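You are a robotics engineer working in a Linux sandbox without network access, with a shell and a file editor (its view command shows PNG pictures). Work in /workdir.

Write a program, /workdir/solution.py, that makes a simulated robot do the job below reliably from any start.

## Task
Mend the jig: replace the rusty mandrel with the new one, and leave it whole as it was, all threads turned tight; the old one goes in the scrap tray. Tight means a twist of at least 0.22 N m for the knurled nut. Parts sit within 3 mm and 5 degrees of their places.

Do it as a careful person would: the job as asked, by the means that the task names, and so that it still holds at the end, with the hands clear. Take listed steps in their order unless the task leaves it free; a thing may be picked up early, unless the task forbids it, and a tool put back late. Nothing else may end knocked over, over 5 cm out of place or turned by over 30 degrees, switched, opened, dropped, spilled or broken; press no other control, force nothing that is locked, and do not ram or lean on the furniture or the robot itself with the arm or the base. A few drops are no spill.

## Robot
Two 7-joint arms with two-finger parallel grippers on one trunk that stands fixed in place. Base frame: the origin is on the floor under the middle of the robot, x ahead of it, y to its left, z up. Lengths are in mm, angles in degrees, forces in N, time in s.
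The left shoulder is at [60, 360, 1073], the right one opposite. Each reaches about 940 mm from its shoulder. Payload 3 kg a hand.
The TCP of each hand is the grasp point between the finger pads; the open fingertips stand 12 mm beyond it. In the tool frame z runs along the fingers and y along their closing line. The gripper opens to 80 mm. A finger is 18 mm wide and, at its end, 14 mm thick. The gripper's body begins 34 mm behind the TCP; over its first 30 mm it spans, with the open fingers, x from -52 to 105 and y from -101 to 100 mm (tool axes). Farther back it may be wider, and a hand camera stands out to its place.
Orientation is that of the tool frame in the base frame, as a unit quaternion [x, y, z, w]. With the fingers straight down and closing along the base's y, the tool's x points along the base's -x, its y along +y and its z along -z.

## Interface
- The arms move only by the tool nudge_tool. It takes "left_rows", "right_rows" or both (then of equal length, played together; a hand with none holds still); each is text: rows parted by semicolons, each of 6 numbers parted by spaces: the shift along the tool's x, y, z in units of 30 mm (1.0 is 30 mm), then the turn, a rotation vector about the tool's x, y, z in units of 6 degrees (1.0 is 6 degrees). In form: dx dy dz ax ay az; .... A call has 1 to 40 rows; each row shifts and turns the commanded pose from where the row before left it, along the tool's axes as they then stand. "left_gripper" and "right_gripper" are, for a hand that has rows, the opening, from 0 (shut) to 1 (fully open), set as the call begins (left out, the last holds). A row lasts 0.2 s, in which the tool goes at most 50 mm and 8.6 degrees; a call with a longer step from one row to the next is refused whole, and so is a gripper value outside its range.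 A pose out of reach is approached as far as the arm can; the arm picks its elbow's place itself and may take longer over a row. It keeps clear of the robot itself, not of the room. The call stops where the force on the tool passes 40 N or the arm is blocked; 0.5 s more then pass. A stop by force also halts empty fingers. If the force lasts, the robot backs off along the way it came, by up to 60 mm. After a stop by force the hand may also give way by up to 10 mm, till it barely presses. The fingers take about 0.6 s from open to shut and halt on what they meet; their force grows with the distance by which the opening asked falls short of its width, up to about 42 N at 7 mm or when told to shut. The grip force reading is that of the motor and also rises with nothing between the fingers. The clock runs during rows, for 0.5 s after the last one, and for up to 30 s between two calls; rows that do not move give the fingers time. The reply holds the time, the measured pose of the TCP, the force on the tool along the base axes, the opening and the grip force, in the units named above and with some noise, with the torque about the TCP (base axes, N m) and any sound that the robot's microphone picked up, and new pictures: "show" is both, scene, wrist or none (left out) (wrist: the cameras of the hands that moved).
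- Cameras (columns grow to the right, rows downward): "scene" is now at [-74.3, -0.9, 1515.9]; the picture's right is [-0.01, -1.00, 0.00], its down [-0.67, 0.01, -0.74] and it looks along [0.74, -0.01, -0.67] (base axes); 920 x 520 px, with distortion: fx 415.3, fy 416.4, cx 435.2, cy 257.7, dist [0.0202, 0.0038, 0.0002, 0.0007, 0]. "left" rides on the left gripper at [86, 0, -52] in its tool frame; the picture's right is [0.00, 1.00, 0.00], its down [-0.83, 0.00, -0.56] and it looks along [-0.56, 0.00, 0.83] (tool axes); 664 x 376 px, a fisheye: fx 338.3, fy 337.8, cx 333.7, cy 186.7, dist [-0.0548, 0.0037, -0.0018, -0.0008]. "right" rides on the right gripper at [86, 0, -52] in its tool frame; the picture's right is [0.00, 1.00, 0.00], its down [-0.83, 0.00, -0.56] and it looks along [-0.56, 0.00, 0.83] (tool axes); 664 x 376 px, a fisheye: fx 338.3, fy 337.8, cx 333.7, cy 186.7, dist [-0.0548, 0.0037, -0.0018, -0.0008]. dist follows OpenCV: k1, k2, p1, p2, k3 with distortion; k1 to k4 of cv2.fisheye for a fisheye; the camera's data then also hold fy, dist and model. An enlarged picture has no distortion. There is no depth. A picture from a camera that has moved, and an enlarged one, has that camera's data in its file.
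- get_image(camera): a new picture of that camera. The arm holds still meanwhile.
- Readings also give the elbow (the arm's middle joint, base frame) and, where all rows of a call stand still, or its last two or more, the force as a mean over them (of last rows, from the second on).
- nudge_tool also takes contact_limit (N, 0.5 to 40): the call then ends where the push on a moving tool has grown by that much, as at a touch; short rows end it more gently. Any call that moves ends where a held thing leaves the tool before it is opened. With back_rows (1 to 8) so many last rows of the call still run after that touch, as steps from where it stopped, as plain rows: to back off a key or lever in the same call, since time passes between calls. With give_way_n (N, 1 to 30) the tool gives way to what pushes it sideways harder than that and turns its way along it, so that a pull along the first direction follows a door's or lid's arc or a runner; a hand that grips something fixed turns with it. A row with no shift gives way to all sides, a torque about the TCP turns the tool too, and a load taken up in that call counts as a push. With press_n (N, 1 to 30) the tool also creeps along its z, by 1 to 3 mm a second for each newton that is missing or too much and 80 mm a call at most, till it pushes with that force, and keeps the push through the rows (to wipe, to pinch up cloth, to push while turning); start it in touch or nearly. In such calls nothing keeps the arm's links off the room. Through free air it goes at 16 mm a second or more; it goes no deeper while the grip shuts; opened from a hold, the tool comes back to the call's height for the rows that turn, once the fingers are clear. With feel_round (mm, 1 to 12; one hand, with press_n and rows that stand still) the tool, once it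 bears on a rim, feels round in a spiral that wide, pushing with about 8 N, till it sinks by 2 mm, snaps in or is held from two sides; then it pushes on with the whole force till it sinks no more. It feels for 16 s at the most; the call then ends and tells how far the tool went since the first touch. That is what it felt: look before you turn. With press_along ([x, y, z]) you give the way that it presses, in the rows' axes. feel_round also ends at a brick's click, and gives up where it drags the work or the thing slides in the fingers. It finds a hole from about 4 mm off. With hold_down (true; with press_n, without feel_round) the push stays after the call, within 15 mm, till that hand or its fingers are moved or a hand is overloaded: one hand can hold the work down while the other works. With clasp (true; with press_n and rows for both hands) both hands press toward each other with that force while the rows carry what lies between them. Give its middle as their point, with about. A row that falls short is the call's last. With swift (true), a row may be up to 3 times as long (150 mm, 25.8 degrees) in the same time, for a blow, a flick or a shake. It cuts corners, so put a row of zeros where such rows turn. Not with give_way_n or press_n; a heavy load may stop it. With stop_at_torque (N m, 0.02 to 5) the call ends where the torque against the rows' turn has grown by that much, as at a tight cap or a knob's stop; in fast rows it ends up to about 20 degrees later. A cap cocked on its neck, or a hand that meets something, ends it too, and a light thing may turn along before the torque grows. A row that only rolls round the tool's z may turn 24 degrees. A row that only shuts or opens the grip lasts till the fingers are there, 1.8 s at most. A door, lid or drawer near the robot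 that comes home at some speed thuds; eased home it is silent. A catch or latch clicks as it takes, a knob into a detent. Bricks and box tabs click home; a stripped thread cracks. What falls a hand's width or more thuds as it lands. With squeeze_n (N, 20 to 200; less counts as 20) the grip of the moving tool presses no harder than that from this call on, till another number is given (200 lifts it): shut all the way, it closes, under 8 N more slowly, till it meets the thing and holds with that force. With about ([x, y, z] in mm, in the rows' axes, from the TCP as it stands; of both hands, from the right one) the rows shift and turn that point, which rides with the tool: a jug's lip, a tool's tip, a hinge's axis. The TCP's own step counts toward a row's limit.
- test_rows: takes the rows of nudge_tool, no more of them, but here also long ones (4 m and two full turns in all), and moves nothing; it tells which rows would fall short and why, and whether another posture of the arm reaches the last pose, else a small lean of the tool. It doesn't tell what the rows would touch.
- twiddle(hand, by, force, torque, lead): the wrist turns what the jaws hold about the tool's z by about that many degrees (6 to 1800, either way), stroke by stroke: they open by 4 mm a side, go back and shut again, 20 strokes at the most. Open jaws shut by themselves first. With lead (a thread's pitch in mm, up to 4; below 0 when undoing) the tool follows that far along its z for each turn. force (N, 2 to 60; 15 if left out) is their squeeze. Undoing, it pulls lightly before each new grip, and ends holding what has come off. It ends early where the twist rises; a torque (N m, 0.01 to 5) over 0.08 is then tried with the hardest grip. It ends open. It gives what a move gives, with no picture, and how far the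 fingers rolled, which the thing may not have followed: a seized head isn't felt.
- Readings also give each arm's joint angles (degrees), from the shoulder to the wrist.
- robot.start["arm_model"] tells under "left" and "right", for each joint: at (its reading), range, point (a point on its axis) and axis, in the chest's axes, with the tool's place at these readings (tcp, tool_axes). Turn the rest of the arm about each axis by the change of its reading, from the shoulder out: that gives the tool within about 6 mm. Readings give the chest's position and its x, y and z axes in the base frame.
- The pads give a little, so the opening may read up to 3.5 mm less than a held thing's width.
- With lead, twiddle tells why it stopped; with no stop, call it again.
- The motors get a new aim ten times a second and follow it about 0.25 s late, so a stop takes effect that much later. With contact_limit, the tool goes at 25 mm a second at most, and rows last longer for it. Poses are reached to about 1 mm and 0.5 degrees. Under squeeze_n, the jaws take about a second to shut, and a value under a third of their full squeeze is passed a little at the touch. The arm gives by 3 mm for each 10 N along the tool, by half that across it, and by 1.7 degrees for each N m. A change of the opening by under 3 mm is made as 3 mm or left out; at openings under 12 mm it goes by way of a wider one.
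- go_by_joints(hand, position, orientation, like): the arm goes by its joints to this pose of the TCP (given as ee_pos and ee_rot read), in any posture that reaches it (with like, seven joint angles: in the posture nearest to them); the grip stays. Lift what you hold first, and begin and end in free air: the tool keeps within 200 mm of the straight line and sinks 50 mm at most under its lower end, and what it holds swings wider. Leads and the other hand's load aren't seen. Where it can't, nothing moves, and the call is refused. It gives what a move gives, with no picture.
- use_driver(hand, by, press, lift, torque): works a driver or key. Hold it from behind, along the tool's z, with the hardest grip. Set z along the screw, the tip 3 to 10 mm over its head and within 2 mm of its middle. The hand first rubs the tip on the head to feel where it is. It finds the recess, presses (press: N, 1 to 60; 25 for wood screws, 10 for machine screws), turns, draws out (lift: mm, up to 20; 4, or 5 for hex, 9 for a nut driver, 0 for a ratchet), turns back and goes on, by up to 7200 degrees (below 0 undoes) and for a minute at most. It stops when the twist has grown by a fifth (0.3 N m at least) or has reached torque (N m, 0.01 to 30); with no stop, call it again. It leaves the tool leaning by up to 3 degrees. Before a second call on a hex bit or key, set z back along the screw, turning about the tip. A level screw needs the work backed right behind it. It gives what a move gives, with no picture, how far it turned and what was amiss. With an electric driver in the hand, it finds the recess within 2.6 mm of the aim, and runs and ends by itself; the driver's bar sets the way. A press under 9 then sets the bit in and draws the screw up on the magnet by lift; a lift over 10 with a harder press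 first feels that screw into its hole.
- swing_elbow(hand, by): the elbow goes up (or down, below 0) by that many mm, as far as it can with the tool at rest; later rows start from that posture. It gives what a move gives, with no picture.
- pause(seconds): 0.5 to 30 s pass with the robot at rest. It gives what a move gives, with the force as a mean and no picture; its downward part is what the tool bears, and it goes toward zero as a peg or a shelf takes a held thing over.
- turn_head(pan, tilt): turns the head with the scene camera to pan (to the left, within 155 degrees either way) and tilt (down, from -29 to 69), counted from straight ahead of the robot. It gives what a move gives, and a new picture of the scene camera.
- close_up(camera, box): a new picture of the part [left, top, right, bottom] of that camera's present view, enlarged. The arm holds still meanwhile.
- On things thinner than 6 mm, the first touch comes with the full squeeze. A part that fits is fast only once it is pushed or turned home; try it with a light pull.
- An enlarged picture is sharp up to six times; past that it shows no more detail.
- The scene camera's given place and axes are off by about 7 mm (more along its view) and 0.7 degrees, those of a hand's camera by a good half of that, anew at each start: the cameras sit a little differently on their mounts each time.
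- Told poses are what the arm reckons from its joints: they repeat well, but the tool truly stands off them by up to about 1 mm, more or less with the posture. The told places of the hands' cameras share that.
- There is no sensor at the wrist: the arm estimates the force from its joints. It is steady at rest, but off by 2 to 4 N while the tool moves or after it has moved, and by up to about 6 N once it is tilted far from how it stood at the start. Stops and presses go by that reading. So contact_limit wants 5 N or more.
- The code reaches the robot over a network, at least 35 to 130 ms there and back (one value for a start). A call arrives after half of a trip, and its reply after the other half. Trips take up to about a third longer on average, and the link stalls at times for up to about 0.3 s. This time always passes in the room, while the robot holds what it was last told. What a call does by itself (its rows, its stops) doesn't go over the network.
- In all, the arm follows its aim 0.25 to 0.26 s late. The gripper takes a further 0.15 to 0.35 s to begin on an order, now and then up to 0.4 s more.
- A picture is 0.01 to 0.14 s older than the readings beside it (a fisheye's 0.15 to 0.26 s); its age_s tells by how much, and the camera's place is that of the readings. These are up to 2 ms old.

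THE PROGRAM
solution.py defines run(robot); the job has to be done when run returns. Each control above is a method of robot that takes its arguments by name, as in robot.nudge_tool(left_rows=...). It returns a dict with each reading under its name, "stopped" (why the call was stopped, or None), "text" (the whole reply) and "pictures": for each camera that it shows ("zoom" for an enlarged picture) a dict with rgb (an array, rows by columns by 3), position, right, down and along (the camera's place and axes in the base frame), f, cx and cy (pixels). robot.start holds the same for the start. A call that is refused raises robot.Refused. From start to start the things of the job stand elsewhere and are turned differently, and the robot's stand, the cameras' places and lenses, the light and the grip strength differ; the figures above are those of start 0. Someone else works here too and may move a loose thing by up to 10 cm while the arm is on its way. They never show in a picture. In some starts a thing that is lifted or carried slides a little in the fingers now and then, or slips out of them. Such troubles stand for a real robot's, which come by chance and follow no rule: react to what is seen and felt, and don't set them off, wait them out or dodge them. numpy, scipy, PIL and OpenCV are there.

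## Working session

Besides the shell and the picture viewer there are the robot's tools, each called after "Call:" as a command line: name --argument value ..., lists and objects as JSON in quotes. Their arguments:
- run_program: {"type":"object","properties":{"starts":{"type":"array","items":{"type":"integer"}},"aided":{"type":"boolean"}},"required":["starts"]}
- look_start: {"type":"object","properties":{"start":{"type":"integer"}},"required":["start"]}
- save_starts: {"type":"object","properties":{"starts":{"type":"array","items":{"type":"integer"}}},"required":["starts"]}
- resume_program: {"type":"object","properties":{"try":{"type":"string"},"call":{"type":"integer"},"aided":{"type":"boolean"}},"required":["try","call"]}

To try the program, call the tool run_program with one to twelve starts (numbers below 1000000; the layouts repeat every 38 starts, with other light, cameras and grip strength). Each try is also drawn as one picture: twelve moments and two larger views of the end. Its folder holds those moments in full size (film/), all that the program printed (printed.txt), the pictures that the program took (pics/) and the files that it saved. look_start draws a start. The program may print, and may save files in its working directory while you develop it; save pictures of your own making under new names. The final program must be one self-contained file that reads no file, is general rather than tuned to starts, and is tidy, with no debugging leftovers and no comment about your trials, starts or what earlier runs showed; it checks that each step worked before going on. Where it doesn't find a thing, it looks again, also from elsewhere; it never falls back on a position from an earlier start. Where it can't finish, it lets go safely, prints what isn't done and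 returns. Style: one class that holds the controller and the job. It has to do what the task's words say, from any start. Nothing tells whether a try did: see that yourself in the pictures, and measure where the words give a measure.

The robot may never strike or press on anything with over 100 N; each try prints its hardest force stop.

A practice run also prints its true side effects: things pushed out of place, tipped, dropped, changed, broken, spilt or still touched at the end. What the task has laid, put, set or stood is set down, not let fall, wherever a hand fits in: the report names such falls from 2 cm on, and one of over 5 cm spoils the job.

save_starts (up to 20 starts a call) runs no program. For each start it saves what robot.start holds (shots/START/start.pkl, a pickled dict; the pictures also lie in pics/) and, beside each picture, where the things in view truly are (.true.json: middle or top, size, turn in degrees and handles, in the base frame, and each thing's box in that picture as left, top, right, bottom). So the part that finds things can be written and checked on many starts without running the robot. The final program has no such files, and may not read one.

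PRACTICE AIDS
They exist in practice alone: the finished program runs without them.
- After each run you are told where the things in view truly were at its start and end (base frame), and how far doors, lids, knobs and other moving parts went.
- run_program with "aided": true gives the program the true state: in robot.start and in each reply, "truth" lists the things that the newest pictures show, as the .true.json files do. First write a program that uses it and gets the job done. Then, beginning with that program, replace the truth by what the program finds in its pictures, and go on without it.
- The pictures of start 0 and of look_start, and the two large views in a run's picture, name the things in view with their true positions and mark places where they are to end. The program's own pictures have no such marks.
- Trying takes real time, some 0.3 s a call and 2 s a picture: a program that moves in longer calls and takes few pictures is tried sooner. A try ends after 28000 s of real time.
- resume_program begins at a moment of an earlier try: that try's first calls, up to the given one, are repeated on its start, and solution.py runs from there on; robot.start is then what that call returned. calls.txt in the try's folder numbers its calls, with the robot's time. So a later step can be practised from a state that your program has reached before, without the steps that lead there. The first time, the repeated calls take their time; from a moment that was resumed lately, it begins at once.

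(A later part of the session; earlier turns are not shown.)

```bash
cd /workdir && sed -n 470,901p src/d_job.py; cat dev/patch.py
```

```text
            reach = np.max([np.linalg.norm((points - arm.shoulder)[:, :2], axis=1)
                            for arm in self.arms.values()], axis=0)
            if name == "rest" and not self.tight:
                return 0.3 * np.maximum(0, 800 - reach)
            return 30 + 0.6 * np.maximum(0, reach - 730)

        return self.spots(name, PARTS[name].laid, bias)

    def choose(self, hand, joints, tools, costs, body, obstacles, detour, probes=()):
        """Of some poses for a hand, the one that is cheap, easy to reach and has room, if any.

        It costs extra to bring the wrist over to the other arm's side.
        """
        across = np.maximum(0, -SIDES[hand] * (tools @ pose(-250 * Z))[:, 1, 3])
        costs = costs + 0.15 * across + self.random.normal(0, self.whim, len(costs))
        far = np.linalg.norm(tools[:, :3, 3] - self.arms[hand].shoulder, axis=1) > 1000
        low = lowest(body, tools) < np.minimum(lowest(body[:2], tools), self.bench_level() + 3) - 1
        costs[far | low] = np.inf
        order = np.argsort(costs)[:np.isfinite(costs).sum()]
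        if not len(order):
            return None
        reached, ease = postures(self.arms[hand], joints, tools[order], detour, probes)
        scores, best = ease - costs[order], None
        for k in np.argsort(-scores)[:np.isfinite(scores).sum()]:
            if best and scores[k] + 24 <= best.score:
                break
            room = gap(body, tools[order[k]], obstacles)
            score = scores[k] + 3 * min(room, 8)
            if room > 1 and (not best or score > best.score):
                best = Choice(score, order[k], tools[order[k]], reached[k])
        return best

    def plan_put(self, hand, name, place, grip, joints, goals):
        """The best goal for a part that a hand holds at a place, if it reaches one."""
        if not goals:
            return None
        costs, places = map(np.array, zip(*goals))
        turns = np.degrees(Rotation.from_matrix(places[:, :3, :3] @ place[:3, :3].T).magnitude())
        return self.choose(hand, joints, over_ground(name, places, grip)[0], costs + 0.1 * turns,
                           swept_hand(round(PARTS[name].widths[1]) + 7), self.obstacles(name), 30)

    def plan_held(self, name, goals):
        hand = self.holder_of(name)
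        return self.plan_put(hand, name, self.places[name], self.holds[hand].grip,
                             self.joints(hand), goals)

    def plan_pick(self, name, goals, hands):
        """The best hand and grip with which to bring a part to one of the goals, if any."""
        frames, obstacles, best = np.array(alike(name, self.places[name])), self.obstacles(), None
        for (k, hand), (rank, grip) in itertools.product(enumerate(hands),
                                                         enumerate(PARTS[name].grips)):
            tools, lifts = over_ground(name, frames, grip)
            costs = np.where(lifts < 9, 3 * lifts + 10 * k + 6 * rank, np.inf)
            pick = self.choose(hand, self.joints(hand), tools, costs,
                               swept_hand(PARTS[name].opening), obstacles, 3)
            if not pick or best and pick.score + 49 < best.score:
                continue
            frame = frames[pick.index]
            put = self.plan_put(hand, name, frame, np.linalg.inv(frame) @ pick.tool, pick.joints, goals)
            if put and (not best or pick.score + put.score > best.score):
                best = Pick(pick.score + put.score, hand, frame, grip, pick.joints)
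        return best

    # Handling parts.

    def inspect(self, hand, name, tool, joints):
        """Looks at a part from a distance, with the hand already turned as for the grip."""
        mount, middle = self.mounts[hand], self.places[name][:3, 3]
        options = list(itertools.product((230, 290), (0, 12, -12, -22)))
        tools = [pose(middle, tool[:3, :3]) @ pose(-apply(mount, distance * turn(up * X) @ Z))
                 for distance, up in options]
        choice = self.choose(hand, joints, np.array(tools), 2.0 * np.arange(len(tools)),
                             placed(hand_shape(60), pose(10 * Z)), self.obstacles(), np.inf)
        if choice:
            self.make_way(hand)
            self.travel(hand, choice.tool, choice.joints)
            self.look(hand, name)

    def face(self, hand, name, grip, joints):
        """Brings the open hand in front of a part, looking again till the part's pose is sure."""
        def front():
            return over_ground(name, self.places[name], grip)[0] @ pose(-STANDOFF * Z)

        self.make_way(hand)
        self.spread(hand, PARTS[name].opening)
        self.travel(hand, front(), joints)
        for _ in range(3):
            self.look(hand, name)
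            change = apart(self.aims[hand], front())[0]
            if change > 20:
                break
            self.move(hand, front())
            if change < 5:
                return
        raise Trouble(f"the {NAMES[name]} lies otherwise than it seemed")

    def grasp(self, hand, name, tool):
        """Comes in along the fingers and shuts them."""
        if not self.feel(hand, tool, 3, 8, 4):
            raise Trouble(f"something is in the way of the grip on the {NAMES[name]}")
        self.spread(hand, 0)
        low, high = PARTS[name].widths
        if not low < self.width(hand) < high:
            self.doubts[name] += doubt_of(4, 3, 3, 4)
            raise Trouble(f"the fingers missed the {NAMES[name]}")

    def back_off(self, hand):
        """Opens the fingers a little and draws them back."""
        self.spread(hand, self.width(hand) + 11)
        self.holds.pop(hand, None)
        self.play(hand, line(self.aims[hand], self.aims[hand] @ pose(-STANDOFF * Z), 9))

    def release(self, hand, place):
        """Lets go of a part that should come to rest at a place, and sees where it did."""
        name = self.holds.pop(hand).name
        self.places[name] = place
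        fitted = self.carrier(name) == "jig"
        self.doubts[name] = doubt_of(0.3, 1, 0.4, 0.3) if fitted else doubt_of(3, 2, 2, 3)
        self.back_off(hand)
        self.look(hand, name)

    def fetch(self, name, goals):
        """Gets a part into a hand: for one of the goals, or else to lay it where that can be done."""
        if not self.holder_of(name):
            hands = self.free_hands()
            for near in (False, True):
                pick = (self.plan_pick(name, goals(), hands)
                        or self.plan_pick(name, self.bench_places(name), hands))
                if not pick:
                    self.lost.add(name)
                    raise Trouble(f"no hand can take the {NAMES[name]}")
                hands, self.places[name] = [pick.hand], pick.place
                if not near:
                    self.inspect(pick.hand, name, pick.place @ pick.grip, pick.joints)
            self.face(pick.hand, name, pick.grip, pick.joints)
            tool = over_ground(name, self.places[name], pick.grip)[0]
            self.grasp(pick.hand, name, tool)
            self.holds[pick.hand] = Hold(name, *[self.within(name, tool)] * 2)
        self.make_way(self.holder_of(name))
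        return self.holder_of(name)

    def lay(self, name, goals):
        """Sets a part down at one of the goals, or else on a free spot of the bench."""
        hand = self.fetch(name, goals)
        for height in (50, 20):
            options = goals()
            put = self.plan_held(name, options)
            if not put:
                options = self.bench_places(name)
                put = self.plan_held(name, options)
            if not put:
                raise Trouble(f"there is no place to lay the {NAMES[name]}")
            place = options[put.index][1]
            self.travel(hand, shifted(put.tool, height * Z), put.joints)
            if height > 20:
                self.look(hand, *(("tray", name) if self.in_tray(place) else (name,)))
        if not self.feel(hand, shifted(put.tool, -5 * Z), 1.5, 7, 9):
            raise Trouble(f"something is in the way of the {NAMES[name]}")
        self.release(hand, place)

    def present(self, name, heights):
        """Brings a part over its seat and lowers it by stages, looking and correcting at each.

        Gives the hand and the seat in the jig's frame. If the grip won't do for the seat, the
        part is laid down to be taken anew.
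        """
        hand, goals = self.fetch(name, lambda: self.seats(name)), self.seats(name)
        put = self.plan_held(name, goals)
        if not put:
            self.lay(name, lambda: [])
            raise Trouble(f"the {NAMES[name]} needs another grip")
        seat = self.within("jig", goals[put.index][1])
        self.travel(hand, self.aim(hand, seat, heights[0]), put.joints)
        for height in heights[1:]:
            self.look(hand, "jig", name)
            self.move(hand, shifted(self.aim(hand, seat, 0), (self.rise(name) - seat[2, 3]
                                                              + SEATS[name]) * Z))
            if not self.feel(hand, self.aim(hand, seat, height), 5, 7, 4):
                raise Trouble(f"the {NAMES[name]} caught on the way to its seat")
        return hand, seat

    def aim(self, hand, seat, height):
        """The tool's pose that holds its part at a height over a seat in the jig."""
        return self.places["jig"] @ pose(height * Z) @ seat @ self.holds[hand].grip

    # Turning the nut. The posts and the mandrel leave the hand only a short stroke, so the nut
    # is loosened and tightened in the grip, and run along its thread with the fingertips.

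    def nut_grip(self, azimuth):
        rise = np.clip(self.rise("nut"), 0, THREAD_LENGTH)
        return self.seat("nut", rise) @ turned(azimuth * Z) @ PARTS["nut"].grips[0]

    def fingertips(self, azimuth, press, left):
        """The pose in which the shut fingertips press so far into the nut's side."""
        return (self.seat("nut") @ turned(azimuth * Z)
                @ pose((press - NUT_TOUCH, left, 0), pointing(0, 20)))

    def face_nut(self):
        """Brings a hand in front of the nut, from the side with the most room to turn it."""
        azimuths, back = np.arange(-42, 28, 2), np.linalg.inv(self.nut_grip(0))
        grips = [back @ self.nut_grip(azimuth) for azimuth in (STROKE / 2, STROKE)]
        rolls = [back @ self.fingertips(0, press, left) for press in (3, -4) for left in (-16, 16)]
        opening = PARTS["nut"].opening
        body = sum([placed(hand_shape(opening), place) for place in grips]
                   + [placed(hand_shape(5), place) for place in rolls], swept_hand(opening))
        for hand in self.free_hands():
            choice = self.choose(hand, self.joints(hand), np.array([*map(self.nut_grip, azimuths)]),
                                 0.2 * np.abs(azimuths + STROKE / 2), body,
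                                 self.obstacles("nut", "old" if self.seated("old") else "new"
                                                if self.seated("new") else None), 3, grips[1:])
            if choice:
                azimuth = azimuths[choice.index]
                self.places["nut"] = self.seat("nut", self.rise("nut")) @ turned(azimuth * Z)
                self.inspect(hand, "nut", choice.tool, choice.joints)
                self.face(hand, "nut", PARTS["nut"].grips[0], choice.joints)
                return hand, azimuth
        raise Trouble("no hand has room to turn the nut")

    def strokes(self, hand, azimuth, sense, count):
        """Turns the nut in the grip: anticlockwise from above for sense 1."""
        arc = [self.nut_grip(azimuth + by) for by in np.linspace(0, STROKE, 9)]
        self.spread(hand, PARTS["nut"].opening)
        if not self.feel(hand, arc[0], 3, 8, 4):
            raise Trouble("something is in the way of the grip on the nut")
        for _ in range(count):
            self.play(hand, line(self.aims[hand], arc[::sense][0], 12, 4))
            self.spread(hand, 0)
            self.play(hand, arc[::sense][1:])
            self.spread(hand, PARTS["nut"].opening)
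        self.play(hand, line(self.aims[hand], arc[0], 12, 4))
        self.move(hand, arc[0] @ pose(-STANDOFF * Z))

    def roll(self, hand, azimuth, sense, count):
        """Feels for the nut with the fingertips and rolls it, by about 65 degrees each time."""
        self.spread(hand, 0)
        self.move(hand, self.fingertips(azimuth, -6, 0))
        self.play(hand, [self.fingertips(azimuth, press, 0) for press in (-2, 1, 4, 6, 6)])
        touch = offset(self.fingertips(azimuth, 0, 0), self.tool(hand))[0] @ heading(azimuth)
        self.move(hand, self.fingertips(azimuth, touch - 4, 0))
        cycle = [self.fingertips(azimuth, touch + press, sense * left) for press, left in (
            (-4, 14), (3.5, 14), (3.5, 14), (3.5, 7), (3.5, -4), (3.5, -14), (-4, -14), (-4, 0))]
        if self.play(hand, cycle * count):
            self.play(hand, [self.aims[hand] @ pose(-8 * Z)])
        self.move(hand, self.nut_grip(azimuth) @ pose(-STANDOFF * Z))
        self.lift_elbow(hand)

    def resists(self, hand, azimuth):
        """Whether the nut stands a drag along its knurl that is well over the torque asked.

        The drag is taken up with the trailing fingertip, where a loose nut rolls most freely.
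        """
        self.spread(hand, 0)
        self.move(hand, self.fingertips(azimuth, -5, 5))
        self.call("pause", seconds=0.5)
        free, press = np.array(self.state[f"{hand}_contact_force"]), 8
        for left in np.r_[5, 5:31:2.5]:
            goal = self.fingertips(azimuth, press, left)
            self.play(hand, line(self.aims[hand], goal, 2) + [goal] * 2)
            force = free - self.state[f"{hand}_contact_force"]
            push, drag = force @ heading(azimuth), force @ heading(azimuth + 90)
            slid = left + offset(goal, self.tool(hand))[0] @ heading(azimuth + 90)
            if drag > TIGHT_DRAG or slid > 14:
                break
            press += np.clip((25 - push) / 4, -3, 3)
        self.play(hand, line(self.aims[hand], self.tool(hand) @ pose(-8 * Z), 5))
        self.move(hand, self.nut_grip(azimuth) @ pose(-STANDOFF * Z))
        return drag > TIGHT_DRAG

    def gauge_nut(self, hand):
        """How far the nut stands above its seat now."""
        self.spread(hand, PARTS["nut"].opening)
        self.doubts["nut"] = doubt_of(0.1, 3, 0.3, 0.1)
        self.look(hand, "nut")
        return self.rise("nut")

    # The steps of the job.

    def take_nut_off(self):
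        if self.carrier("nut") == "jig":
            self.unscrew_nut()
        hand = self.fetch("nut", lambda: self.seats("nut"))
        goals = self.spots("nut", pose(44 * Z), lambda points: (
            np.interp(SIDES[hand] * points[:, 1], (WAITING_Y, WAITING_Y + 80), (15, 0), np.inf)))
        wait = self.plan_held("nut", goals)
        if wait:
            self.travel(hand, wait.tool, wait.joints)
        else:
            self.lay("nut", lambda: [])

    def unscrew_nut(self):
        hand, azimuth = self.face_nut()
        for _ in range(4):
            left = np.clip(THREAD_LENGTH - self.rise("nut"), 0, THREAD_LENGTH)
            if left > 3:
                self.strokes(hand, azimuth, 1, 1)
            self.roll(hand, azimuth, 1, round(3.5 * left) + 3)
            if self.gauge_nut(hand) > THREAD_LENGTH - 2:
                self.grasp(hand, "nut", self.nut_grip(azimuth))
                if self.feel(hand, shifted(self.tool(hand), 10 * Z), 2, 10, 4):
                    self.holds[hand] = Hold("nut", *PARTS["nut"].grips[:1] * 2)
                    self.call("pause", seconds=0.5)
                    return
                self.back_off(hand)
        raise Trouble("the nut does not come off")

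    def fit_mandrel(self):
        hand, seat = self.present("new", (58, 25))
        for hop in HOPS:
            self.look(hand, "jig", "new")
            self.move(hand, shifted(self.aim(hand, seat, 22), hop))
            if self.feel(hand, shifted(self.aim(hand, seat, -2), hop), 1.5, 6, 10):
                self.release(hand, self.places["jig"] @ seat)
                return
            self.move(hand, self.aim(hand, seat, 25))
        raise Trouble("the new mandrel does not go into the jig")

    def put_nut_on(self):
        hand, seat = self.present("nut", (130, 25))
        self.look(hand, "jig", "nut")
        self.move(hand, self.aim(hand, seat, 20))
        if not self.feel(hand, self.aim(hand, seat, -2), 1.5, 6, 12):
            raise Trouble("the nut does not slide down the mandrel")
        self.release(hand, self.places["jig"] @ seat @ pose(
            (SEATS["nut"] + THREAD_LENGTH - seat[2, 3]) * Z))

    def tighten_nut(self):
        hand, azimuth = self.face_nut()
        for _ in range(5):
            left = np.clip(self.rise("nut"), 0, THREAD_LENGTH)
            self.roll(hand, azimuth, -1, round(3.5 * left) + 4)
            if self.gauge_nut(hand) < 2:
                self.strokes(hand, azimuth, -1, 3)
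                self.tight = self.resists(hand, azimuth)
                if self.tight:
                    return
        raise Trouble("the nut does not come tight")

    def put_rest_back(self):
        hand, seat = self.present("rest", (115, 22))
        for _ in range(3):
            self.look(hand, "jig", "rest")
            self.move(hand, self.aim(hand, seat, 18))
            down = self.tool(hand)[2, :3] * -1
            self.play(hand, [self.aims[hand]] * 2, press_n=10, feel_round=4,
                      press_along=down.tolist())
            if self.rise("rest") < 5:
                self.release(hand, self.places["jig"] @ seat)
                return
            self.move(hand, self.aim(hand, seat, 22))
        raise Trouble("the paper rest does not go onto its pins")

    def check(self):
        """Takes the hands away and sees from afar that the parts are where they belong."""
        self.park(*SIDES)
        view = self.overview(0)
        for name in ("rest", "new", "old"):
            if not self.locate(view, name, [(self.places[name], np.sqrt(doubt_of(2, 1, 1, 1)))], 0.35):
                self.lost.add(name)
        self.checked = not self.lost

    # The job.

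    def recover(self):
        """Frees the hand that was at work, unless it holds a part, and lets all come to rest."""
        hand = self.active
        if hand not in self.holds and self.tool(hand)[2, 3] < self.bench_level() + 130:
            back = self.tool(hand) @ pose(-STANDOFF * Z)
            if gap(hand_shape(round(self.width(hand)) + 11), back, self.obstacles()) > 1:
                self.back_off(hand)
            else:
                self.spread(hand, self.width(hand) + 11)
        self.call("pause", seconds=2)

    def attempt(self, action):
        """Runs an action, and tells whether it got through."""
        try:
            action()
            return True
        except (Trouble, self.robot.Refused) as trouble:
            print(f"{self.state['time_s']:.0f} s: {trouble}")
            return False

    def steps(self):
        """The steps in their order: words, whether it is done, what does it, whether it is vital."""
        return [
            ("find the jig", lambda: self.first_view, self.survey, True),
            ("find all the things", lambda: not self.lost, self.find_lost, self.lost != {"old"}),
            ("map the bench", lambda: self.bench, self.map_bench, True),
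            ("lay the paper rest aside", lambda: self.tight or not self.in_way("rest"),
             lambda: self.lay("rest", lambda: self.bench_places("rest")), True),
            ("take the nut off", lambda: self.seated("new") or self.nut_aside(),
             self.take_nut_off, True),
            ("take the rusty mandrel out", lambda: self.tight or not self.in_way("old"),
             lambda: self.lay("old", lambda: self.tray_places() + self.bench_places("old")), True),
            ("fit the new mandrel", lambda: self.seated("new"), self.fit_mandrel, True),
            ("put the nut on", lambda: self.carrier("nut") == "jig", self.put_nut_on, True),
            ("tighten the nut", lambda: self.tight, self.tighten_nut, True),
            ("lay the rusty mandrel in the scrap tray", lambda: self.carrier("old") == "tray",
             lambda: self.lay("old", self.tray_places), False),
            ("put the paper rest back", lambda: self.seated("rest"), self.put_rest_back, True),
            ("check the result", lambda: self.checked, self.check, True),
        ]

    def mend(self):
        """Does the first step that is open, again and again, so that a mishap is made good."""
        failures, given_up = Counter(), []
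        while True:
            due = (step for step in self.steps() if step[0] not in given_up and not step[1]())
            words, done, action, vital = next(due, (None,) * 4)
            if not words:
                break
            self.whim = 3 * failures[words]
            if not self.attempt(action):
                self.attempt(self.recover)
            elif done():
                continue
            failures[words] += 1
            if failures[words] == 6:
                given_up.append(words)
                if vital:
                    break
        for name, *_ in list(self.holds.values()):
            self.attempt(lambda: self.lay(name, lambda: []))
        self.attempt(lambda: self.park(*SIDES))
        if given_up:
            print("Not done, and what depends on it: " + "; ".join(given_up) + ".")
        else:
            print("The jig is mended, and the rusty mandrel lies in the scrap tray.")


def run(robot):
    Mender(robot).mend()


# ---- development only
import pickle as _pk, time as _time, traceback as _tb, glob as _glob, os as _os
np.set_printoptions(precision=1, suppress=True, linewidth=200)
_TR = []; _MAXTR = 3; _T = {}; _LOG = []; _N = [0]; _t0 = _time.time(); _M = []; _VIEWS = []
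_TN = {v: k for k, v in NAMES.items()}
def _log(*a):
    _LOG.append(f"{_N[0]:3d} {_M[0].state['time_s']:6.1f} " + " ".join(str(x) for x in a))
def _flush():
    open("log.txt", "w").write("\n".join(_LOG) + "\n")
class _Robot:
    def __init__(s, r): s._r = r; s.start = r.start; s.Refused = r.Refused
    def __getattr__(s, k):
        def f(**kw):
            try: r = getattr(s._r, k)(**kw)
            except s._r.Refused as e:
                _log("REFUSED", k, e); raise
            _N[0] += 1
            for t in r.get("truth") or []:
                if t.get("name") in _TN and "centre" in t: _T[_TN[t["name"]]] = (t, _N[0])
            extra = [l[:160] for l in r["text"].split("\n") if "out of reach" in l or not l.startswith(("left", "right", "time_s", "chest", "head", "taken", "stops so", "every row")) and "times;" not in l and l]
            h = "left" if "left_rows" in kw or kw.get("hand") == "left" else "right" if "right_rows" in kw or kw.get("hand") == "right" else None
            if k in ("nudge_tool", "go_by_joints", "swing_elbow"):
                o = {a: (round(b, 2) if isinstance(b, float) else b) for a, b in kw.items() if not a.endswith("rows") and a not in ("position", "orientation", "like", "hand", "press_along")}
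                _log("  ", k[:5], h[0], kw.get(h + "_rows", "").count(";") + 1, o or "", "->", np.array(r[h + "_ee_pos"]), "w", r[h + "_grip_width"], "F", np.array(r[h + "_contact_force"]), "q", np.round(r[h + "_joint angles"]).astype(int), *extra)
            elif extra: _log("  ", k, *extra)
            return r
        return f
def _err(name, place):
    if name not in _T or _T[name][1] < _N[0]: return ""
    t = _T[name][0]; mid = {"holder": 15, "tray": 15}.get(name, 0)
    return f"err {place[:3, 3] + mid * Z - np.array(t['centre'])} true yaw {t['yaw']} tilt {t['tilt']}"
_match = match
def match(view, shape, guess, errors, blockers=()):
    m = _match(view, shape, guess, errors, blockers)
    if not _VIEWS or _VIEWS[-1][0].image is not view.image: _VIEWS.append([view, [], _N[0], dict(truth={k: v[0] for k, v in _T.items() if v[1] == _N[0]}, tools={h: _M[0].tool(h) for h in SIDES}, holds={h: tuple(v) for h, v in _M[0].holds.items()})])
    _VIEWS[-1][1].append((shape, guess, errors, list(blockers), m, view.eye))
    return m
def _save_views(keep=1):
    while len(_VIEWS) > keep:
        view, items, n, info = _VIEWS.pop(0)
        n = f"{n:03d}" + ("b" if _os.path.exists(f"v{n:03d}.jpg") else "")
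        raw = np.clip(np.exp(view.image[..., :3]) - 14.5, 0, 255).astype(np.uint8); im = raw[:, :, ::-1].copy()
        for k, (shape, guess, errors, blockers, m, eye) in enumerate(items):
            v = view._replace(eye=eye)
            for u in project(v, outline(v, placed(shape, m.place), blockers, 120)[0])[0]:
                cv2.circle(im, tuple(int(round(x * 16)) for x in u), 14, (255, 0, 255) if m.quality > .55 else (0, 255, 255), -1, cv2.LINE_AA, 4)
        cv2.putText(im, f"{n} " + " ".join(f"{i[4].quality:.2f}" for i in items[:12]), (4, 22), 0, 0.7, (0, 255, 255), 2)
        cv2.imwrite(f"v{n}.jpg", im)
        _pk.dump((cv2.imencode(".png", raw)[1], view.focal, view.centre, [([tuple(p) for p in s], g, e, [tuple(p) for p in b], tuple(m), eye) for s, g, e, b, m, eye in items], info), open(f"v{n}.pkl", "wb"))
def _wrap(name, after=None, before=None):
    f = getattr(Mender, name)
    def g(self, *a, **k):
        t = _time.time(); c = before(self, *a) if before else None
        r = f(self, *a, **k)
        if after: after(self, r, _time.time() - t, c, *a)
        return r
    setattr(Mender, name, g)
def _dir(R):
    z = R[:3, 2]; x = R[:3, 0]
    return f"z{np.round(z * 100).astype(int)} x{np.round(x * 100).astype(int)}"
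def _after_locate(s, r, t, c, view, name, guesses, least):
    qs = [round(float(i[4].quality), 2) for i in _VIEWS[-1][1][-len(guesses):]] if len(guesses) else []
    p = s.places.get(name)
    _log("locate", name, "OK" if r else "FAIL", qs, *([p[:3, 3], "tilt %.1f yaw %.1f" % (np.degrees(np.arccos(min(1, p[2, 2]))), np.degrees(np.arctan2(p[1, 0], p[0, 0]))), "moved", apart(c, p) if c is not None else "", "sd", np.sqrt(np.diag(s.doubts[name])), _err(name, p)] if r else [_T[name][0]["centre"] if name in _T else ""]))
    _save_views()
_wrap("locate", _after_locate, lambda s, v, n, *a: s.places.get(n))
_wrap("calibrate", lambda s, r, t, c, cam, *a: _log("calibrate", cam, round(_VIEWS[-1][1][-1][4].quality, 2), s.fixes[cam][:3, 3], turn_vector(s.fixes[cam][:3, :3])))
_wrap("plan_pick", lambda s, r, t, c, name, *a: _log("plan_pick", name, r and (round(r.score), r.hand, [i for i, g in enumerate(PARTS[name].grips) if g is r.grip], _dir(r.place @ r.grip), r.joints.round().astype(int)), "%.1fs" % t))
_wrap("plan_held", lambda s, r, t, c, name, goals: _log("plan_held", name, r and (round(r.score), round(goals[r.index][0]), r.tool[:3, 3], _dir(r.tool), r.joints.round().astype(int)), "%.1fs" % t))
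_wrap("face_nut", lambda s, r, t, c: _log("face_nut", r))
def _limit(s, *a):
    _TR2.append(1)
    if len(_TR2) > 3: _TR.extend([0] * 9); raise RuntimeError("too many tightenings")
_TR2 = []
_wrap("resists", None, _limit)
_wrap("resists", lambda s, r, t, c, *a: _log("resists", r))
_wrap("gauge_nut", lambda s, r, t, c, *a: _log("gauge", round(r, 1)))
def _state(s):
    d = {k: v for k, v in s.__dict__.items() if k != "robot"}
    d["state"] = {k: v for k, v in s.state.items() if k not in ("pictures", "truth")}
    d["arms"] = {h: tuple(a) for h, a in s.arms.items()}; d["holds"] = {h: tuple(a) for h, a in s.holds.items()}
    d["first_view"] = s.first_view and (np.float16(s.first_view[0]), *s.first_view[1:]); d["bench"] = s.bench and (np.float32(s.bench[0]), *s.bench[1:])
    d["lenses"] = {k: {**v, "rgb": np.zeros(v["rgb"].shape[:2] + (0,))} for k, v in s.lenses.items()}
    return d
def _restore(d, robot=None):
    s = Mender.__new__(Mender); s.__dict__.update(d); s.robot = robot
    s.arms = {h: Arm(*a) for h, a in d["arms"].items()}; s.holds = {h: Hold(*a) for h, a in d["holds"].items()}
    s.first_view = d["first_view"] and View(np.float32(d["first_view"][0]), *d["first_view"][1:]); s.bench = d["bench"] and Bench(np.float64(d["bench"][0]), *d["bench"][1:])
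    return s
_attempt = Mender.attempt
def _att(s, action):
    name = getattr(action, "__name__", "?")
    if name == "<lambda>": name = str([c for c in action.__code__.co_consts if isinstance(c, str)]) + str(action.__code__.co_names)
    _log("=====", name, "real %d" % (_time.time() - _t0))
    if name != "recover": _pk.dump(_state(s), open(f"s{_N[0]:03d}.pkl", "wb"))
    def act():
        try: action()
        except (Trouble, s.robot.Refused) as e:
            _log("TROUBLE", e); _TR.append(e)
            if len(_TR) >= _MAXTR: raise RuntimeError("too many troubles")
            raise
    try: return _attempt(s, act)
    finally: _flush()
Mender.attempt = _att
def run(robot):
    try:
        if robot.start["time_s"] > 0:
            m = _restore(_pk.load(open(f"/workdir/runs/{RESUME[0]}/s{RESUME[1]:03d}.pkl", "rb")), _Robot(robot)); _N[0] = RESUME[1]
        else: m = Mender(_Robot(robot))
        _M.append(m); m.mend(); _log("END real %d" % (_time.time() - _t0))
    except Exception:
        print(_tb.format_exc()[-500:] if len(_TR) < _MAXTR else "dev stop"); _log(_tb.format_exc())
    finally:
        _save_views(0); _flush()
```

```bash
cd /workdir && cat dev/d6.py dev/off.py dev/ed.py; ls runs | tail -30; ls runs/031_start9 | head -50; cat runs/031_start9/log.txt | cut -c1-220 | head -80
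```

```text
exec(open('/workdir/dev/off.py').read())
import glob,os
for f in sorted(glob.glob('runs/0[23][16]_*/v*.pkl')):
    run=f.split('/')[1];n=f.split('/v')[-1][:-4]
    png,fo,c,items,*info=pickle.load(open(f,'rb'))
    if not info or len(items)<2 or len(items)>3 or not info[0]['holds']: continue
    a,b=items[-2:]
    if len(a[0])!=len(b[0]) or a[0][0][2]!=b[0][0][2]: continue
    hue=tuple(a[0][0][2])[:3];name={(-.4,)*3:'rest',(0,0,0):'new',(.4,.4,-.8):'nut'}.get(hue,'old')
    t=info[0]['truth'].get(name)
    if not t or (name=='old' and run<'031'): continue
    ms=[Match(*i[4]) for i in (a,b)]
    print(run[1:3],run[9:],n,name,*['| %.2f %3.0f e%.1f t%.1f'%(m.quality,m.score,np.linalg.norm(m.place[:3,3]-t['centre']),np.degrees(np.arccos(min(1,m.place[2,2])))) for m in ms],'| true',t['tilt'],'diff %.1f'%apart(ms[0].place,ms[1].place)[0])
"""Offline access to saved states."""
import sys,pickle,time
exec(''.join(open(f'/workdir/src/{n}.py').read() for n in('a_geometry','b_vision','c_arm','d_job')))
np.set_printoptions(precision=1,suppress=True,linewidth=200)
def restore(run,n,robot=None):
    d=pickle.load(open(f'/workdir/runs/{run}/s{n:03d}.pkl','rb'))
    s = Mender.__new__(Mender); s.__dict__.update(d); s.robot = robot
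    s.arms = {h: Arm(*a) for h, a in d["arms"].items()}; s.holds = {h: Hold(*a) for h, a in d["holds"].items()}
    s.first_view = d["first_view"] and View(channels(np.exp(np.float32(d["first_view"][0][...,:3]))-15), *d["first_view"][1:]); s.bench = d["bench"] and Bench(np.float64(d["bench"][0]), *d["bench"][1:])
    return s
def _pc(p):
    h=tuple(p[2]);return Piece(p[0],p[1],h if len(h)==4 else RUST if h==(0.35,-0.35,-0.7) else h+(0,))
def loadview(run,n):
    png,f,c,items,*info=pickle.load(open(f'/workdir/runs/{run}/v{n}.pkl' if isinstance(n,str) else f'/workdir/runs/{run}/v{n:03d}.pkl','rb'))
    raw=cv2.imdecode(png,1);im=channels(raw)
    out=[]
    for s,g,e,b,m,eye in items: out.append((View(im,eye,f,c),[_pc(p) for p in s],g,e,[_pc(p) for p in b],m))
    loadview.info=info[0] if info else None
    return raw,out
def draw(raw,view,shape,place,blockers=(),col=(255,0,255),im=None):
    im=raw[:,:,::-1].copy() if im is None else im
    for u in project(view,outline(view,placed(shape,place),blockers,200)[0])[0]:
        cv2.circle(im,tuple(int(round(x*16)) for x in u),14,col,-1,cv2.LINE_AA,4)
    return im
import sys
def sub(f,a,b,n=1):
    p=f'/workdir/src/{f}.py';s=open(p).read()
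    assert s.count(a)==n,(s.count(a),a)
    open(p,'w').write(s.replace(a,b))
def cut(f,a,b,new):
    p=f'/workdir/src/{f}.py';s=open(p).read()
    assert s.count(a)==1,(s.count(a),a)
    i=s.index(a);j=s.index(b,i+1)
    open(p,'w').write(s[:i]+new+s[j:])
A,B,C,D='a_geometry','b_vision','c_arm','d_job'
023_start16
023_start23
023_start4
023_start9
024_start0
024_start16
024_start2
024_start22
025_start0
025_start16
025_start2
025_start22
026_start0
026_start16
026_start2
026_start22
026_start3
026_start4
027_start2
028_start2
029_start2
030_start0
031_start0
031_start16
031_start2
031_start22
031_start23
031_start24
031_start3
031_start9
calls.txt
film
film.png
log.txt
pics
printed.txt
s000.pkl
s013.pkl
s030.pkl
s031.pkl
solution.py
v006.jpg
v006.pkl
v011.jpg
v011.pkl
v013.jpg
v013.pkl
v013b.jpg
v013b.pkl
v017.jpg
v017.pkl
v022.jpg
v022.pkl
v029.jpg
v029.pkl
  0    0.0 ===== survey real 0
  2    0.0    nudge l 12  -> [ 619.8  380.1 1019.9] w 80.0 F [-0.6 -0.5  0.3] q [  7   5  -9 120   1  55  -3]
  4    3.1    nudge r 6  -> [ 620.4 -380.3 1020. ] w 80.0 F [-0.2 -1.   0.2] q [  1   5  -3 120   0  55  -2]
  8    6.1    nudge l 16  -> [656.8  -6.9 959.3] w 80.0 F [-0.4 -1.2 -0.9] q [26 33  7 88 -4 59  2]
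  9   16.8    nudge l 1 {'left_gripper': 0.57} -> [656.8  -6.7 959.4] w 46.1 F [-0.4 -1.1 -0.9] q [26 33  7 88 -4 59  2]
 11   19.2 calibrate left 0.84 [-3.3 -0.6 -0.2] [ 0.  -0.1  0. ]
 13   21.2 locate whole OK [0.8] [786.3 -78.6 719.7] tilt 0.2 yaw 0.2 moved [9.6 0.4] sd [0.2 0.2 0.3 0.1 0.1 0.1] 
 13   21.2 calibrate scene 0.74 [0.2 0.7 4.9] [-0.2 -0.3  0.3]
 13   21.2 ===== find_lost real 47
 13   21.2 locate holder OK [0.98, 0.48, 0.44, 0.55, 0.46, 0.64] [ 825.9 -217.2  719.5] tilt 0.1 yaw 4.8 moved  sd [0.8 0.2 0.6 0.3 0.2 0.2] err [ 1.9  0.8 -0.5] true yaw -85.0 tilt 0
 13   21.2 locate tray OK [1.0, 0.6, 0.0, 0.0, 0.0, 0.0] [816.3 202.5 719.9] tilt 0.3 yaw 16.1 moved  sd [0.7 0.2 0.6 0.2 0.1 0.1] err [ 0.3  3.5 -0.1] true yaw -74.0 tilt 0
 13   21.2 locate new OK [0.69, 0.0] [ 795.3 -219.7  796.6] tilt 1.7 yaw 4.9 moved  sd [1.2 0.3 1.1 0.3 0.7 3. ] err [ 1.3  1.3 -1.4] true yaw -85.0 tilt 0
 13   21.2 ===== map_bench real 90
 13   21.2 ===== ['rest']('lay',) real 90
 13   21.2 plan_pick rest (51, 'left', [0], 'z[  0 -37 -93] x[  0  93 -37]', array([ 17,  74,  16,  45,   6,  53, -72])) 1.3s
 15   21.2    nudge l 13  -> [785.8  13.  893.8] w 46.1 F [-0.5 -0.8 -0.3] q [  7  59  25  62   0  54 -71]
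 17   41.2 locate jig OK [0.99] [785.6 -78.5 718.1] tilt 0.3 yaw 0.2 moved [1.7 0.3] sd [0.1 0.2 0.2 0.1 0.1 0.1] 
 17   41.2 locate rest OK [0.92] [785.7 -78.5 779.9] tilt 0.2 yaw 0.2 moved [0.4 0.2] sd [0.  0.3 0.2 0.1 0.2 0.1] err [ 0.7  1.5 -2.1] true yaw -90.0 tilt 0
 17   41.2 plan_pick rest (53, 'left', [0], 'z[  0 -37 -93] x[  0  93 -37]', array([ 21,  74,   9,  44,  14,  54, -75])) 0.2s
 18   41.2    nudge l 1 {'left_gripper': 0.75} -> [785.7  12.9 893.9] w 60.0 F [-0.5 -0.7 -0.3] q [  7  58  25  62   0  54 -70]
 20   43.3    nudge l 6  -> [785.6 -14.3 831.1] w 60.0 F [ 0.3 -2.5 -0.1] q [ 11  68  24  54  -1  52 -70]
 22   46.2 locate jig OK [0.97] [785.5 -78.3 718.3] tilt 0.3 yaw 0.2 moved [0.2 0.1] sd [0.1 0.2 0.1 0.1 0.1 0.1] 
 22   46.2 locate rest OK [0.9] [785.6 -78.4 779.9] tilt 0.1 yaw 0.2 moved [0.2 0. ] sd [0.  0.2 0.1 0.1 0.2 0.1] err [ 0.6  1.6 -2.1] true yaw -90.0 tilt 0
 23   46.2    nudge l 1  -> [785.5 -14.1 830.9] w 60.0 F [ 0.1 -2.4 -0.2] q [ 11  68  24  54  -1  52 -70]
 24   47.8    nudge l 16 {'contact_limit': 8} -> [785.4 -31.4 789.2] w 60.0 F [-0.7 -1.8 -0.4] q [ 15  76  23  45  -2  53 -70]
 25   51.5    nudge l 1 {'left_gripper': 0.0} -> [784.8 -30.9 789.1] w 39.7 F [-3.7 -2.2 -0.6] q [ 15  76  23  45  -2  53 -70]
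 25   52.7 plan_held rest (11, 14, array([710.1,  60. , 735.4]), 'z[ 37   0 -93] x[-93   0 -37]', array([ 51,  59, -25,  95,  33,  13,   9])) 0.1s
 27   52.7    nudge l 31  -> [710.3  60.2 785.9] w 39.7 F [-2.2 -0.8 -2.8] q [ 42  49 -17 100   7  13  26]
 29   61.1 locate rest OK [0.7, 0.8] [760.5  59.8 762.4] tilt 12.3 yaw 89.9 moved [13.9 12.2] sd [0.9 0.5 0.3 0.2 0.1 0.5] err [  0.5  -0.2 -14.6] true yaw 0.0 tilt 1
 29   61.1 plan_held rest None 0.0s
 29   61.1 plan_held rest None 0.0s
 29   61.1 TROUBLE there is no place to lay the paper rest
 29   61.1 ===== recover real 130
 30   66.0 ===== ['rest']('lay',) real 135
 30   66.0 plan_held rest None 0.0s
 30   66.0 plan_held rest None 0.0s
 30   66.0 TROUBLE there is no place to lay the paper rest
 30   66.0 ===== recover real 136
 31   68.8 ===== ['rest']('lay',) real 139
 31   68.8 plan_held rest None 0.0s
 31   68.8 plan_held rest None 0.0s
 31   68.8 TROUBLE there is no place to lay the paper rest
 31   68.8 Traceback (most recent call last):
  File "solution.py", line 1658, in act
    try: action()
         ~~~~~~^^
  File "solution.py", line 1517, in <lambda>
    lambda: self.lay("rest", lambda: self.bench_places("rest")), True),
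            ~~~~~~~~^^^^^^^^^^^^^^^^^^^^^^^^^^^^^^^^^^^^^^^^^^^
  File "solution.py", line 1279, in lay
    raise Trouble(f"there is no place to lay the {NAMES[name]}")
<run_path>.Trouble: there is no place to lay the paper rest

During handling of the above exception, another exception occurred:

Traceback (most recent call last):
  File "solution.py", line 1671, in run
    _M.append(m); m.mend(); _log("END real %d" % (_time.time() - _t0))
                  ~~~~~~^^
  File "solution.py", line 1540, in mend
    if not self.attempt(action):
           ~~~~~~~~~~~~^^^^^^^^
  File "solution.py", line 1663, in _att
    try: return _attempt(s, act)
                ~~~~~~~~^^^^^^^^
  File "solution.py", line 1504, in attempt
    action()
    ~~~~~~^^
  File "solution.py", line 1661, in act
    if len(_TR) >= _MAXTR: raise RuntimeError("too many troubles")
                           ^^^^^^^^^^^^^^^^^^^^^^^^^^^^^^^^^^^^^^^
RuntimeError: too many troubles
```

View /workdir/runs/031_start9/v029.jpg

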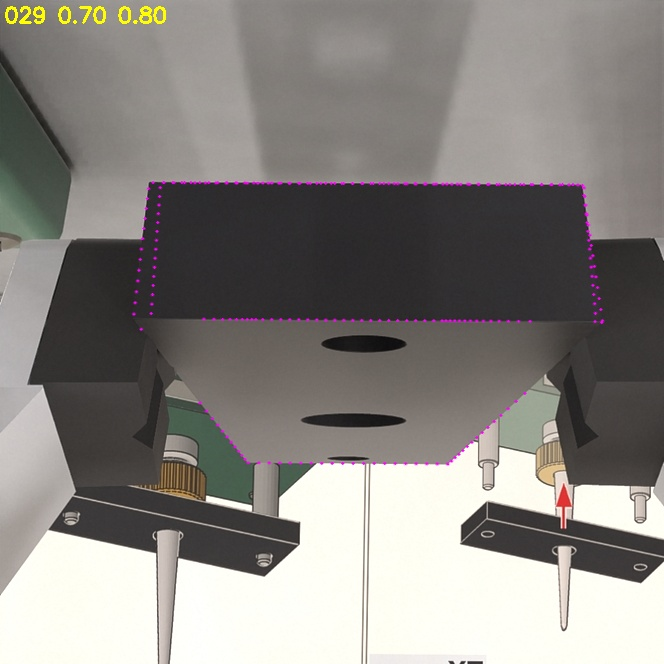

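```bash
cd /workdir && df -h . | tail -1; du -sh runs; OMP_NUM_THREADS=1 python dev/d6.py | tail -90
```

```text
/dev/vda        252G  4.7G   77G   6% /
3.1G	runs
26 0 029 rest | 0.87 609 e1.4 t0.2 | 0.88 614 e1.4 t0.2 | true 0 diff 0.0
26 0 120 new | 0.94 351 e2.4 t1.3 | 0.96 475 e5.0 t1.1 | true 0 diff 4.4
26 0 124 new | 0.85 303 e3.6 t1.3 | 0.97 326 e2.6 t2.8 | true 2 diff 1.8
26 0 139 nut | 1.00 492 e2.7 t1.0 | 1.00 500 e2.7 t1.1 | true 1 diff 0.0
26 0 143 nut | 0.97 267 e2.7 t0.5 | 0.98 266 e2.7 t0.4 | true 1 diff 0.0
26 16 031 rest | 0.68 415 e0.6 t0.3 | 0.68 419 e0.6 t0.3 | true 0 diff 0.0
26 2 036 rest | 0.76 501 e0.8 t0.3 | 0.76 505 e0.8 t0.3 | true 0 diff 0.0
26 2 130 new | 0.90 609 e1.2 t0.4 | 0.91 626 e2.5 t1.0 | true 0 diff 1.6
26 2 134 new | 0.90 529 e1.9 t0.4 | 0.90 513 e1.0 t1.0 | true 1 diff 1.5
26 2 146 nut | 1.00 340 e0.9 t5.3 | 0.88 342 e1.4 t5.5 | true 1 diff 0.7
26 2 150 nut | 0.98 221 e1.0 t1.0 | 0.98 217 e1.9 t7.1 | true 5 diff 1.4
26 22 034 rest | 0.75 472 e1.4 t0.5 | 0.75 474 e1.4 t0.5 | true 0 diff 0.0
26 22 144 new | 0.96 541 e1.9 t1.7 | 0.96 564 e2.6 t2.0 | true 1 diff 0.7
26 22 148 new | 0.94 496 e2.4 t0.3 | 0.95 503 e1.8 t0.6 | true 2 diff 0.7
26 22 160 nut | 1.00 454 e2.0 t2.2 | 1.00 474 e1.9 t2.9 | true 0 diff 0.1
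26 22 164 nut | 0.99 314 e1.5 t0.4 | 0.99 257 e1.5 t0.4 | true 3 diff 0.0
26 3 034 rest | 0.73 455 e1.6 t0.3 | 0.73 455 e1.6 t0.3 | true 1 diff 0.0
26 3 173 new | 0.90 479 e3.4 t2.1 | 0.90 482 e2.8 t1.6 | true 1 diff 1.1
26 3 177 new | 0.97 549 e3.3 t0.7 | 0.91 438 e7.0 t3.3 | true 1 diff 8.6
26 3 185 new | 0.88 498 e4.8 t1.2 | 0.88 461 e2.3 t3.8 | true 4 diff 3.8
26 4 046 rest | 0.88 590 e1.6 t0.2 | 0.88 591 e1.6 t0.2 | true 0 diff 0.0
26 4 167 new | 1.00 443 e0.4 t0.6 | 0.99 442 e2.7 t1.4 | true 1 diff 2.4
26 4 171 new | 0.99 381 e1.5 t0.4 | 0.98 384 e3.8 t1.1 | true 1 diff 2.3
26 4 183 nut | 0.80 234 e2.8 t1.8 | 1.00 346 e3.0 t7.2 | true 3 diff 3.0
26 4 187 nut | 0.97 255 e2.8 t0.3 | 0.73 130 e2.5 t12.0 | true 11 diff 1.5
31 0 030 rest | 0.53 196 e5.2 t3.9 | 0.55 255 e12.9 t8.0 | true 1 diff 8.1
31 0 118 old | 0.95 477 e2.5 t93.3 | 0.96 520 e3.8 t94.2 | true 93 diff 1.9
31 0 141 new | 0.99 409 e0.2 t0.6 | 0.91 462 e3.0 t2.7 | true 0 diff 3.1
31 0 145 new | 0.91 351 e2.6 t2.1 | 1.00 364 e3.5 t4.2 | true 3 diff 2.2
31 0 157 nut | 1.00 445 e2.9 t2.7 | 1.00 461 e2.9 t3.2 | true 0 diff 0.1
31 0 161 nut | 0.99 240 e2.5 t0.5 | 0.99 236 e2.6 t0.5 | true 3 diff 0.1
31 0 241 old | 0.84 235 e3.6 t94.0 | 0.85 237 e3.0 t94.3 | true 95 diff 0.7
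31 0 264 rest | 0.90 327 e1.2 t0.5 | 0.90 331 e1.2 t0.5 | true 1 diff 0.1
31 0 268 rest | 0.79 289 e1.0 t0.2 | 0.79 279 e1.0 t0.2 | true 0 diff 0.1
31 0 273 rest | 0.81 303 e2.0 t2.1 | 0.81 296 e2.1 t2.1 | true 2 diff 0.0
31 16 031 rest | 0.69 425 e1.4 t0.1 | 0.69 425 e1.4 t0.1 | true 0 diff 0.0
31 16 099 old | 0.79 229 e2.2 t93.1 | 0.79 232 e2.2 t93.2 | true 93 diff 0.2
31 16 123 new | 0.89 533 e2.0 t1.1 | 0.90 551 e3.2 t1.8 | true 1 diff 1.8
31 16 127 new | 0.94 531 e1.6 t1.0 | 0.89 476 e1.7 t2.1 | true 1 diff 2.6
31 16 139 nut | 1.00 484 e2.8 t1.5 | 1.00 507 e3.2 t0.7 | true 0 diff 0.5
31 16 143 nut | 0.98 280 e2.7 t2.1 | 0.99 266 e2.7 t1.7 | true 1 diff 0.1
31 16 221 rest | 0.91 357 e1.1 t0.4 | 0.91 357 e1.1 t0.4 | true 0 diff 0.0
31 16 225 rest | 0.76 275 e1.2 t0.4 | 0.76 269 e1.2 t0.4 | true 0 diff 0.0
31 2 036 rest | 0.78 526 e1.0 t0.4 | 0.78 527 e1.0 t0.4 | true 0 diff 0.0
31 2 121 old | 0.89 491 e2.3 t93.0 | 0.89 502 e2.2 t93.1 | true 94 diff 0.1
31 2 144 new | 0.90 564 e3.4 t1.6 | 0.90 570 e3.3 t1.7 | true 2 diff 4.0
31 2 148 new | 0.94 550 e1.7 t1.9 | 0.88 471 e6.1 t2.8 | true 2 diff 6.0
31 2 160 nut | 0.85 313 e1.9 t3.9 | 0.76 285 e2.2 t3.3 | true 1 diff 0.8
31 2 164 nut | 0.97 237 e1.5 t2.2 | 0.77 169 e2.0 t0.4 | true 3 diff 1.5
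31 2 246 old | 0.84 238 e2.9 t93.9 | 0.84 243 e3.5 t93.7 | true 95 diff 0.6
31 2 271 rest | 0.78 282 e0.7 t0.6 | 0.78 283 e0.7 t0.5 | true 0 diff 0.0
31 2 275 rest | 0.68 227 e1.5 t1.0 | 0.66 210 e1.3 t1.1 | true 0 diff 1.4
31 2 280 rest | 0.54 132 e5.4 t1.2 | 0.76 301 e1.9 t4.2 | true 4 diff 5.8
31 22 034 rest | 0.79 511 e1.4 t0.7 | 0.80 531 e1.3 t0.7 | true 1 diff 0.2
31 22 146 old | 0.89 520 e2.0 t93.0 | 0.89 538 e2.8 t92.7 | true 94 diff 0.8
31 22 169 new | 0.95 583 e1.7 t1.0 | 0.98 621 e3.0 t2.1 | true 1 diff 1.6
31 22 173 new | 0.93 511 e1.6 t0.8 | 0.93 511 e1.0 t1.2 | true 1 diff 0.8
31 22 186 nut | 1.00 415 e2.5 t2.3 | 1.00 430 e2.5 t2.9 | true 0 diff 0.1
31 22 190 nut | 0.99 278 e2.5 t0.3 | 0.99 225 e2.5 t0.5 | true 3 diff 0.1
31 22 269 old | 0.85 279 e2.1 t94.3 | 0.85 281 e2.2 t94.3 | true 96 diff 0.1
31 22 294 rest | 0.83 310 e1.2 t0.2 | 0.83 311 e1.2 t0.2 | true 0 diff 0.0
31 22 298 rest | 0.75 264 e0.9 t0.3 | 0.75 265 e0.9 t0.3 | true 0 diff 0.0
31 23 031 rest | 0.83 563 e1.4 t0.4 | 0.83 565 e1.4 t0.4 | true 1 diff 0.0
31 23 100 old | 0.79 185 e3.7 t92.5 | 0.79 199 e4.0 t92.1 | true 93 diff 0.7
31 23 127 new | 0.88 426 e1.8 t2.3 | 0.88 447 e4.4 t2.7 | true 2 diff 3.3
31 23 131 new | 0.88 469 e4.0 t0.4 | 0.92 405 e5.6 t3.7 | true 2 diff 3.0
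31 23 143 nut | 1.00 469 e3.4 t1.3 | 1.00 491 e3.4 t1.5 | true 0 diff 0.0
31 23 147 nut | 0.94 302 e3.0 t0.6 | 0.95 280 e2.9 t0.6 | true 2 diff 0.1
31 23 226 rest | 0.91 340 e2.1 t0.1 | 0.91 340 e2.1 t0.1 | true 0 diff 0.0
31 23 230 rest | 0.81 323 e1.6 t0.7 | 0.81 287 e1.6 t0.7 | true 1 diff 0.0
31 24 032 rest | 0.79 543 e0.8 t0.3 | 0.79 537 e0.8 t0.3 | true 0 diff 0.0
31 24 101 old | 0.88 449 e1.9 t93.3 | 0.88 455 e2.4 t93.1 | true 94 diff 0.6
31 24 124 new | 0.93 563 e0.4 t0.4 | 0.92 556 e0.4 t0.3 | true 0 diff 0.2
31 24 128 new | 0.95 498 e1.2 t0.1 | 0.94 487 e1.9 t0.2 | true 0 diff 0.7
31 24 140 nut | 1.00 503 e1.9 t2.4 | 1.00 525 e1.9 t2.7 | true 2 diff 0.0
31 24 144 nut | 0.98 276 e1.6 t0.5 | 0.97 252 e1.6 t0.5 | true 5 diff 0.0
31 24 220 old | 0.66 235 e0.9 t94.6 | 0.67 243 e0.9 t94.6 | true 95 diff 0.1
31 24 244 rest | 0.88 293 e0.8 t4.8 | 0.88 334 e0.8 t4.8 | true 5 diff 0.0
31 24 248 rest | 0.86 332 e0.5 t0.7 | 0.86 333 e0.5 t0.8 | true 0 diff 0.0
31 3 034 rest | 0.78 505 e2.0 t0.5 | 0.78 506 e2.0 t0.5 | true 0 diff 0.0
31 3 101 old | 0.90 479 e3.7 t93.3 | 0.91 484 e3.6 t93.4 | true 94 diff 0.2
31 3 124 new | 0.94 476 e1.3 t3.0 | 0.94 499 e4.8 t5.3 | true 1 diff 3.8
31 3 128 new | 0.96 498 e5.2 t0.9 | 0.67 415 e30.6 t9.1 | true 5 diff 26.6
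31 3 140 nut | 1.00 448 e3.0 t3.1 | 1.00 475 e3.0 t3.8 | true 0 diff 0.0
31 3 144 nut | 0.98 283 e2.4 t0.2 | 0.98 258 e2.6 t1.2 | true 3 diff 0.3
31 3 224 old | 0.90 235 e2.6 t92.1 | 0.90 238 e2.8 t92.0 | true 93 diff 0.3
31 3 249 rest | 0.87 324 e2.1 t0.4 | 0.87 325 e2.1 t0.4 | true 1 diff 0.0
31 3 253 rest | 0.76 263 e1.6 t0.4 | 0.66 206 e3.3 t2.9 | true 0 diff 2.9
31 9 029 rest | 0.70 398 e1.5 t0.3 | 0.80 467 e14.6 t12.3 | true 1 diff 14.2
```

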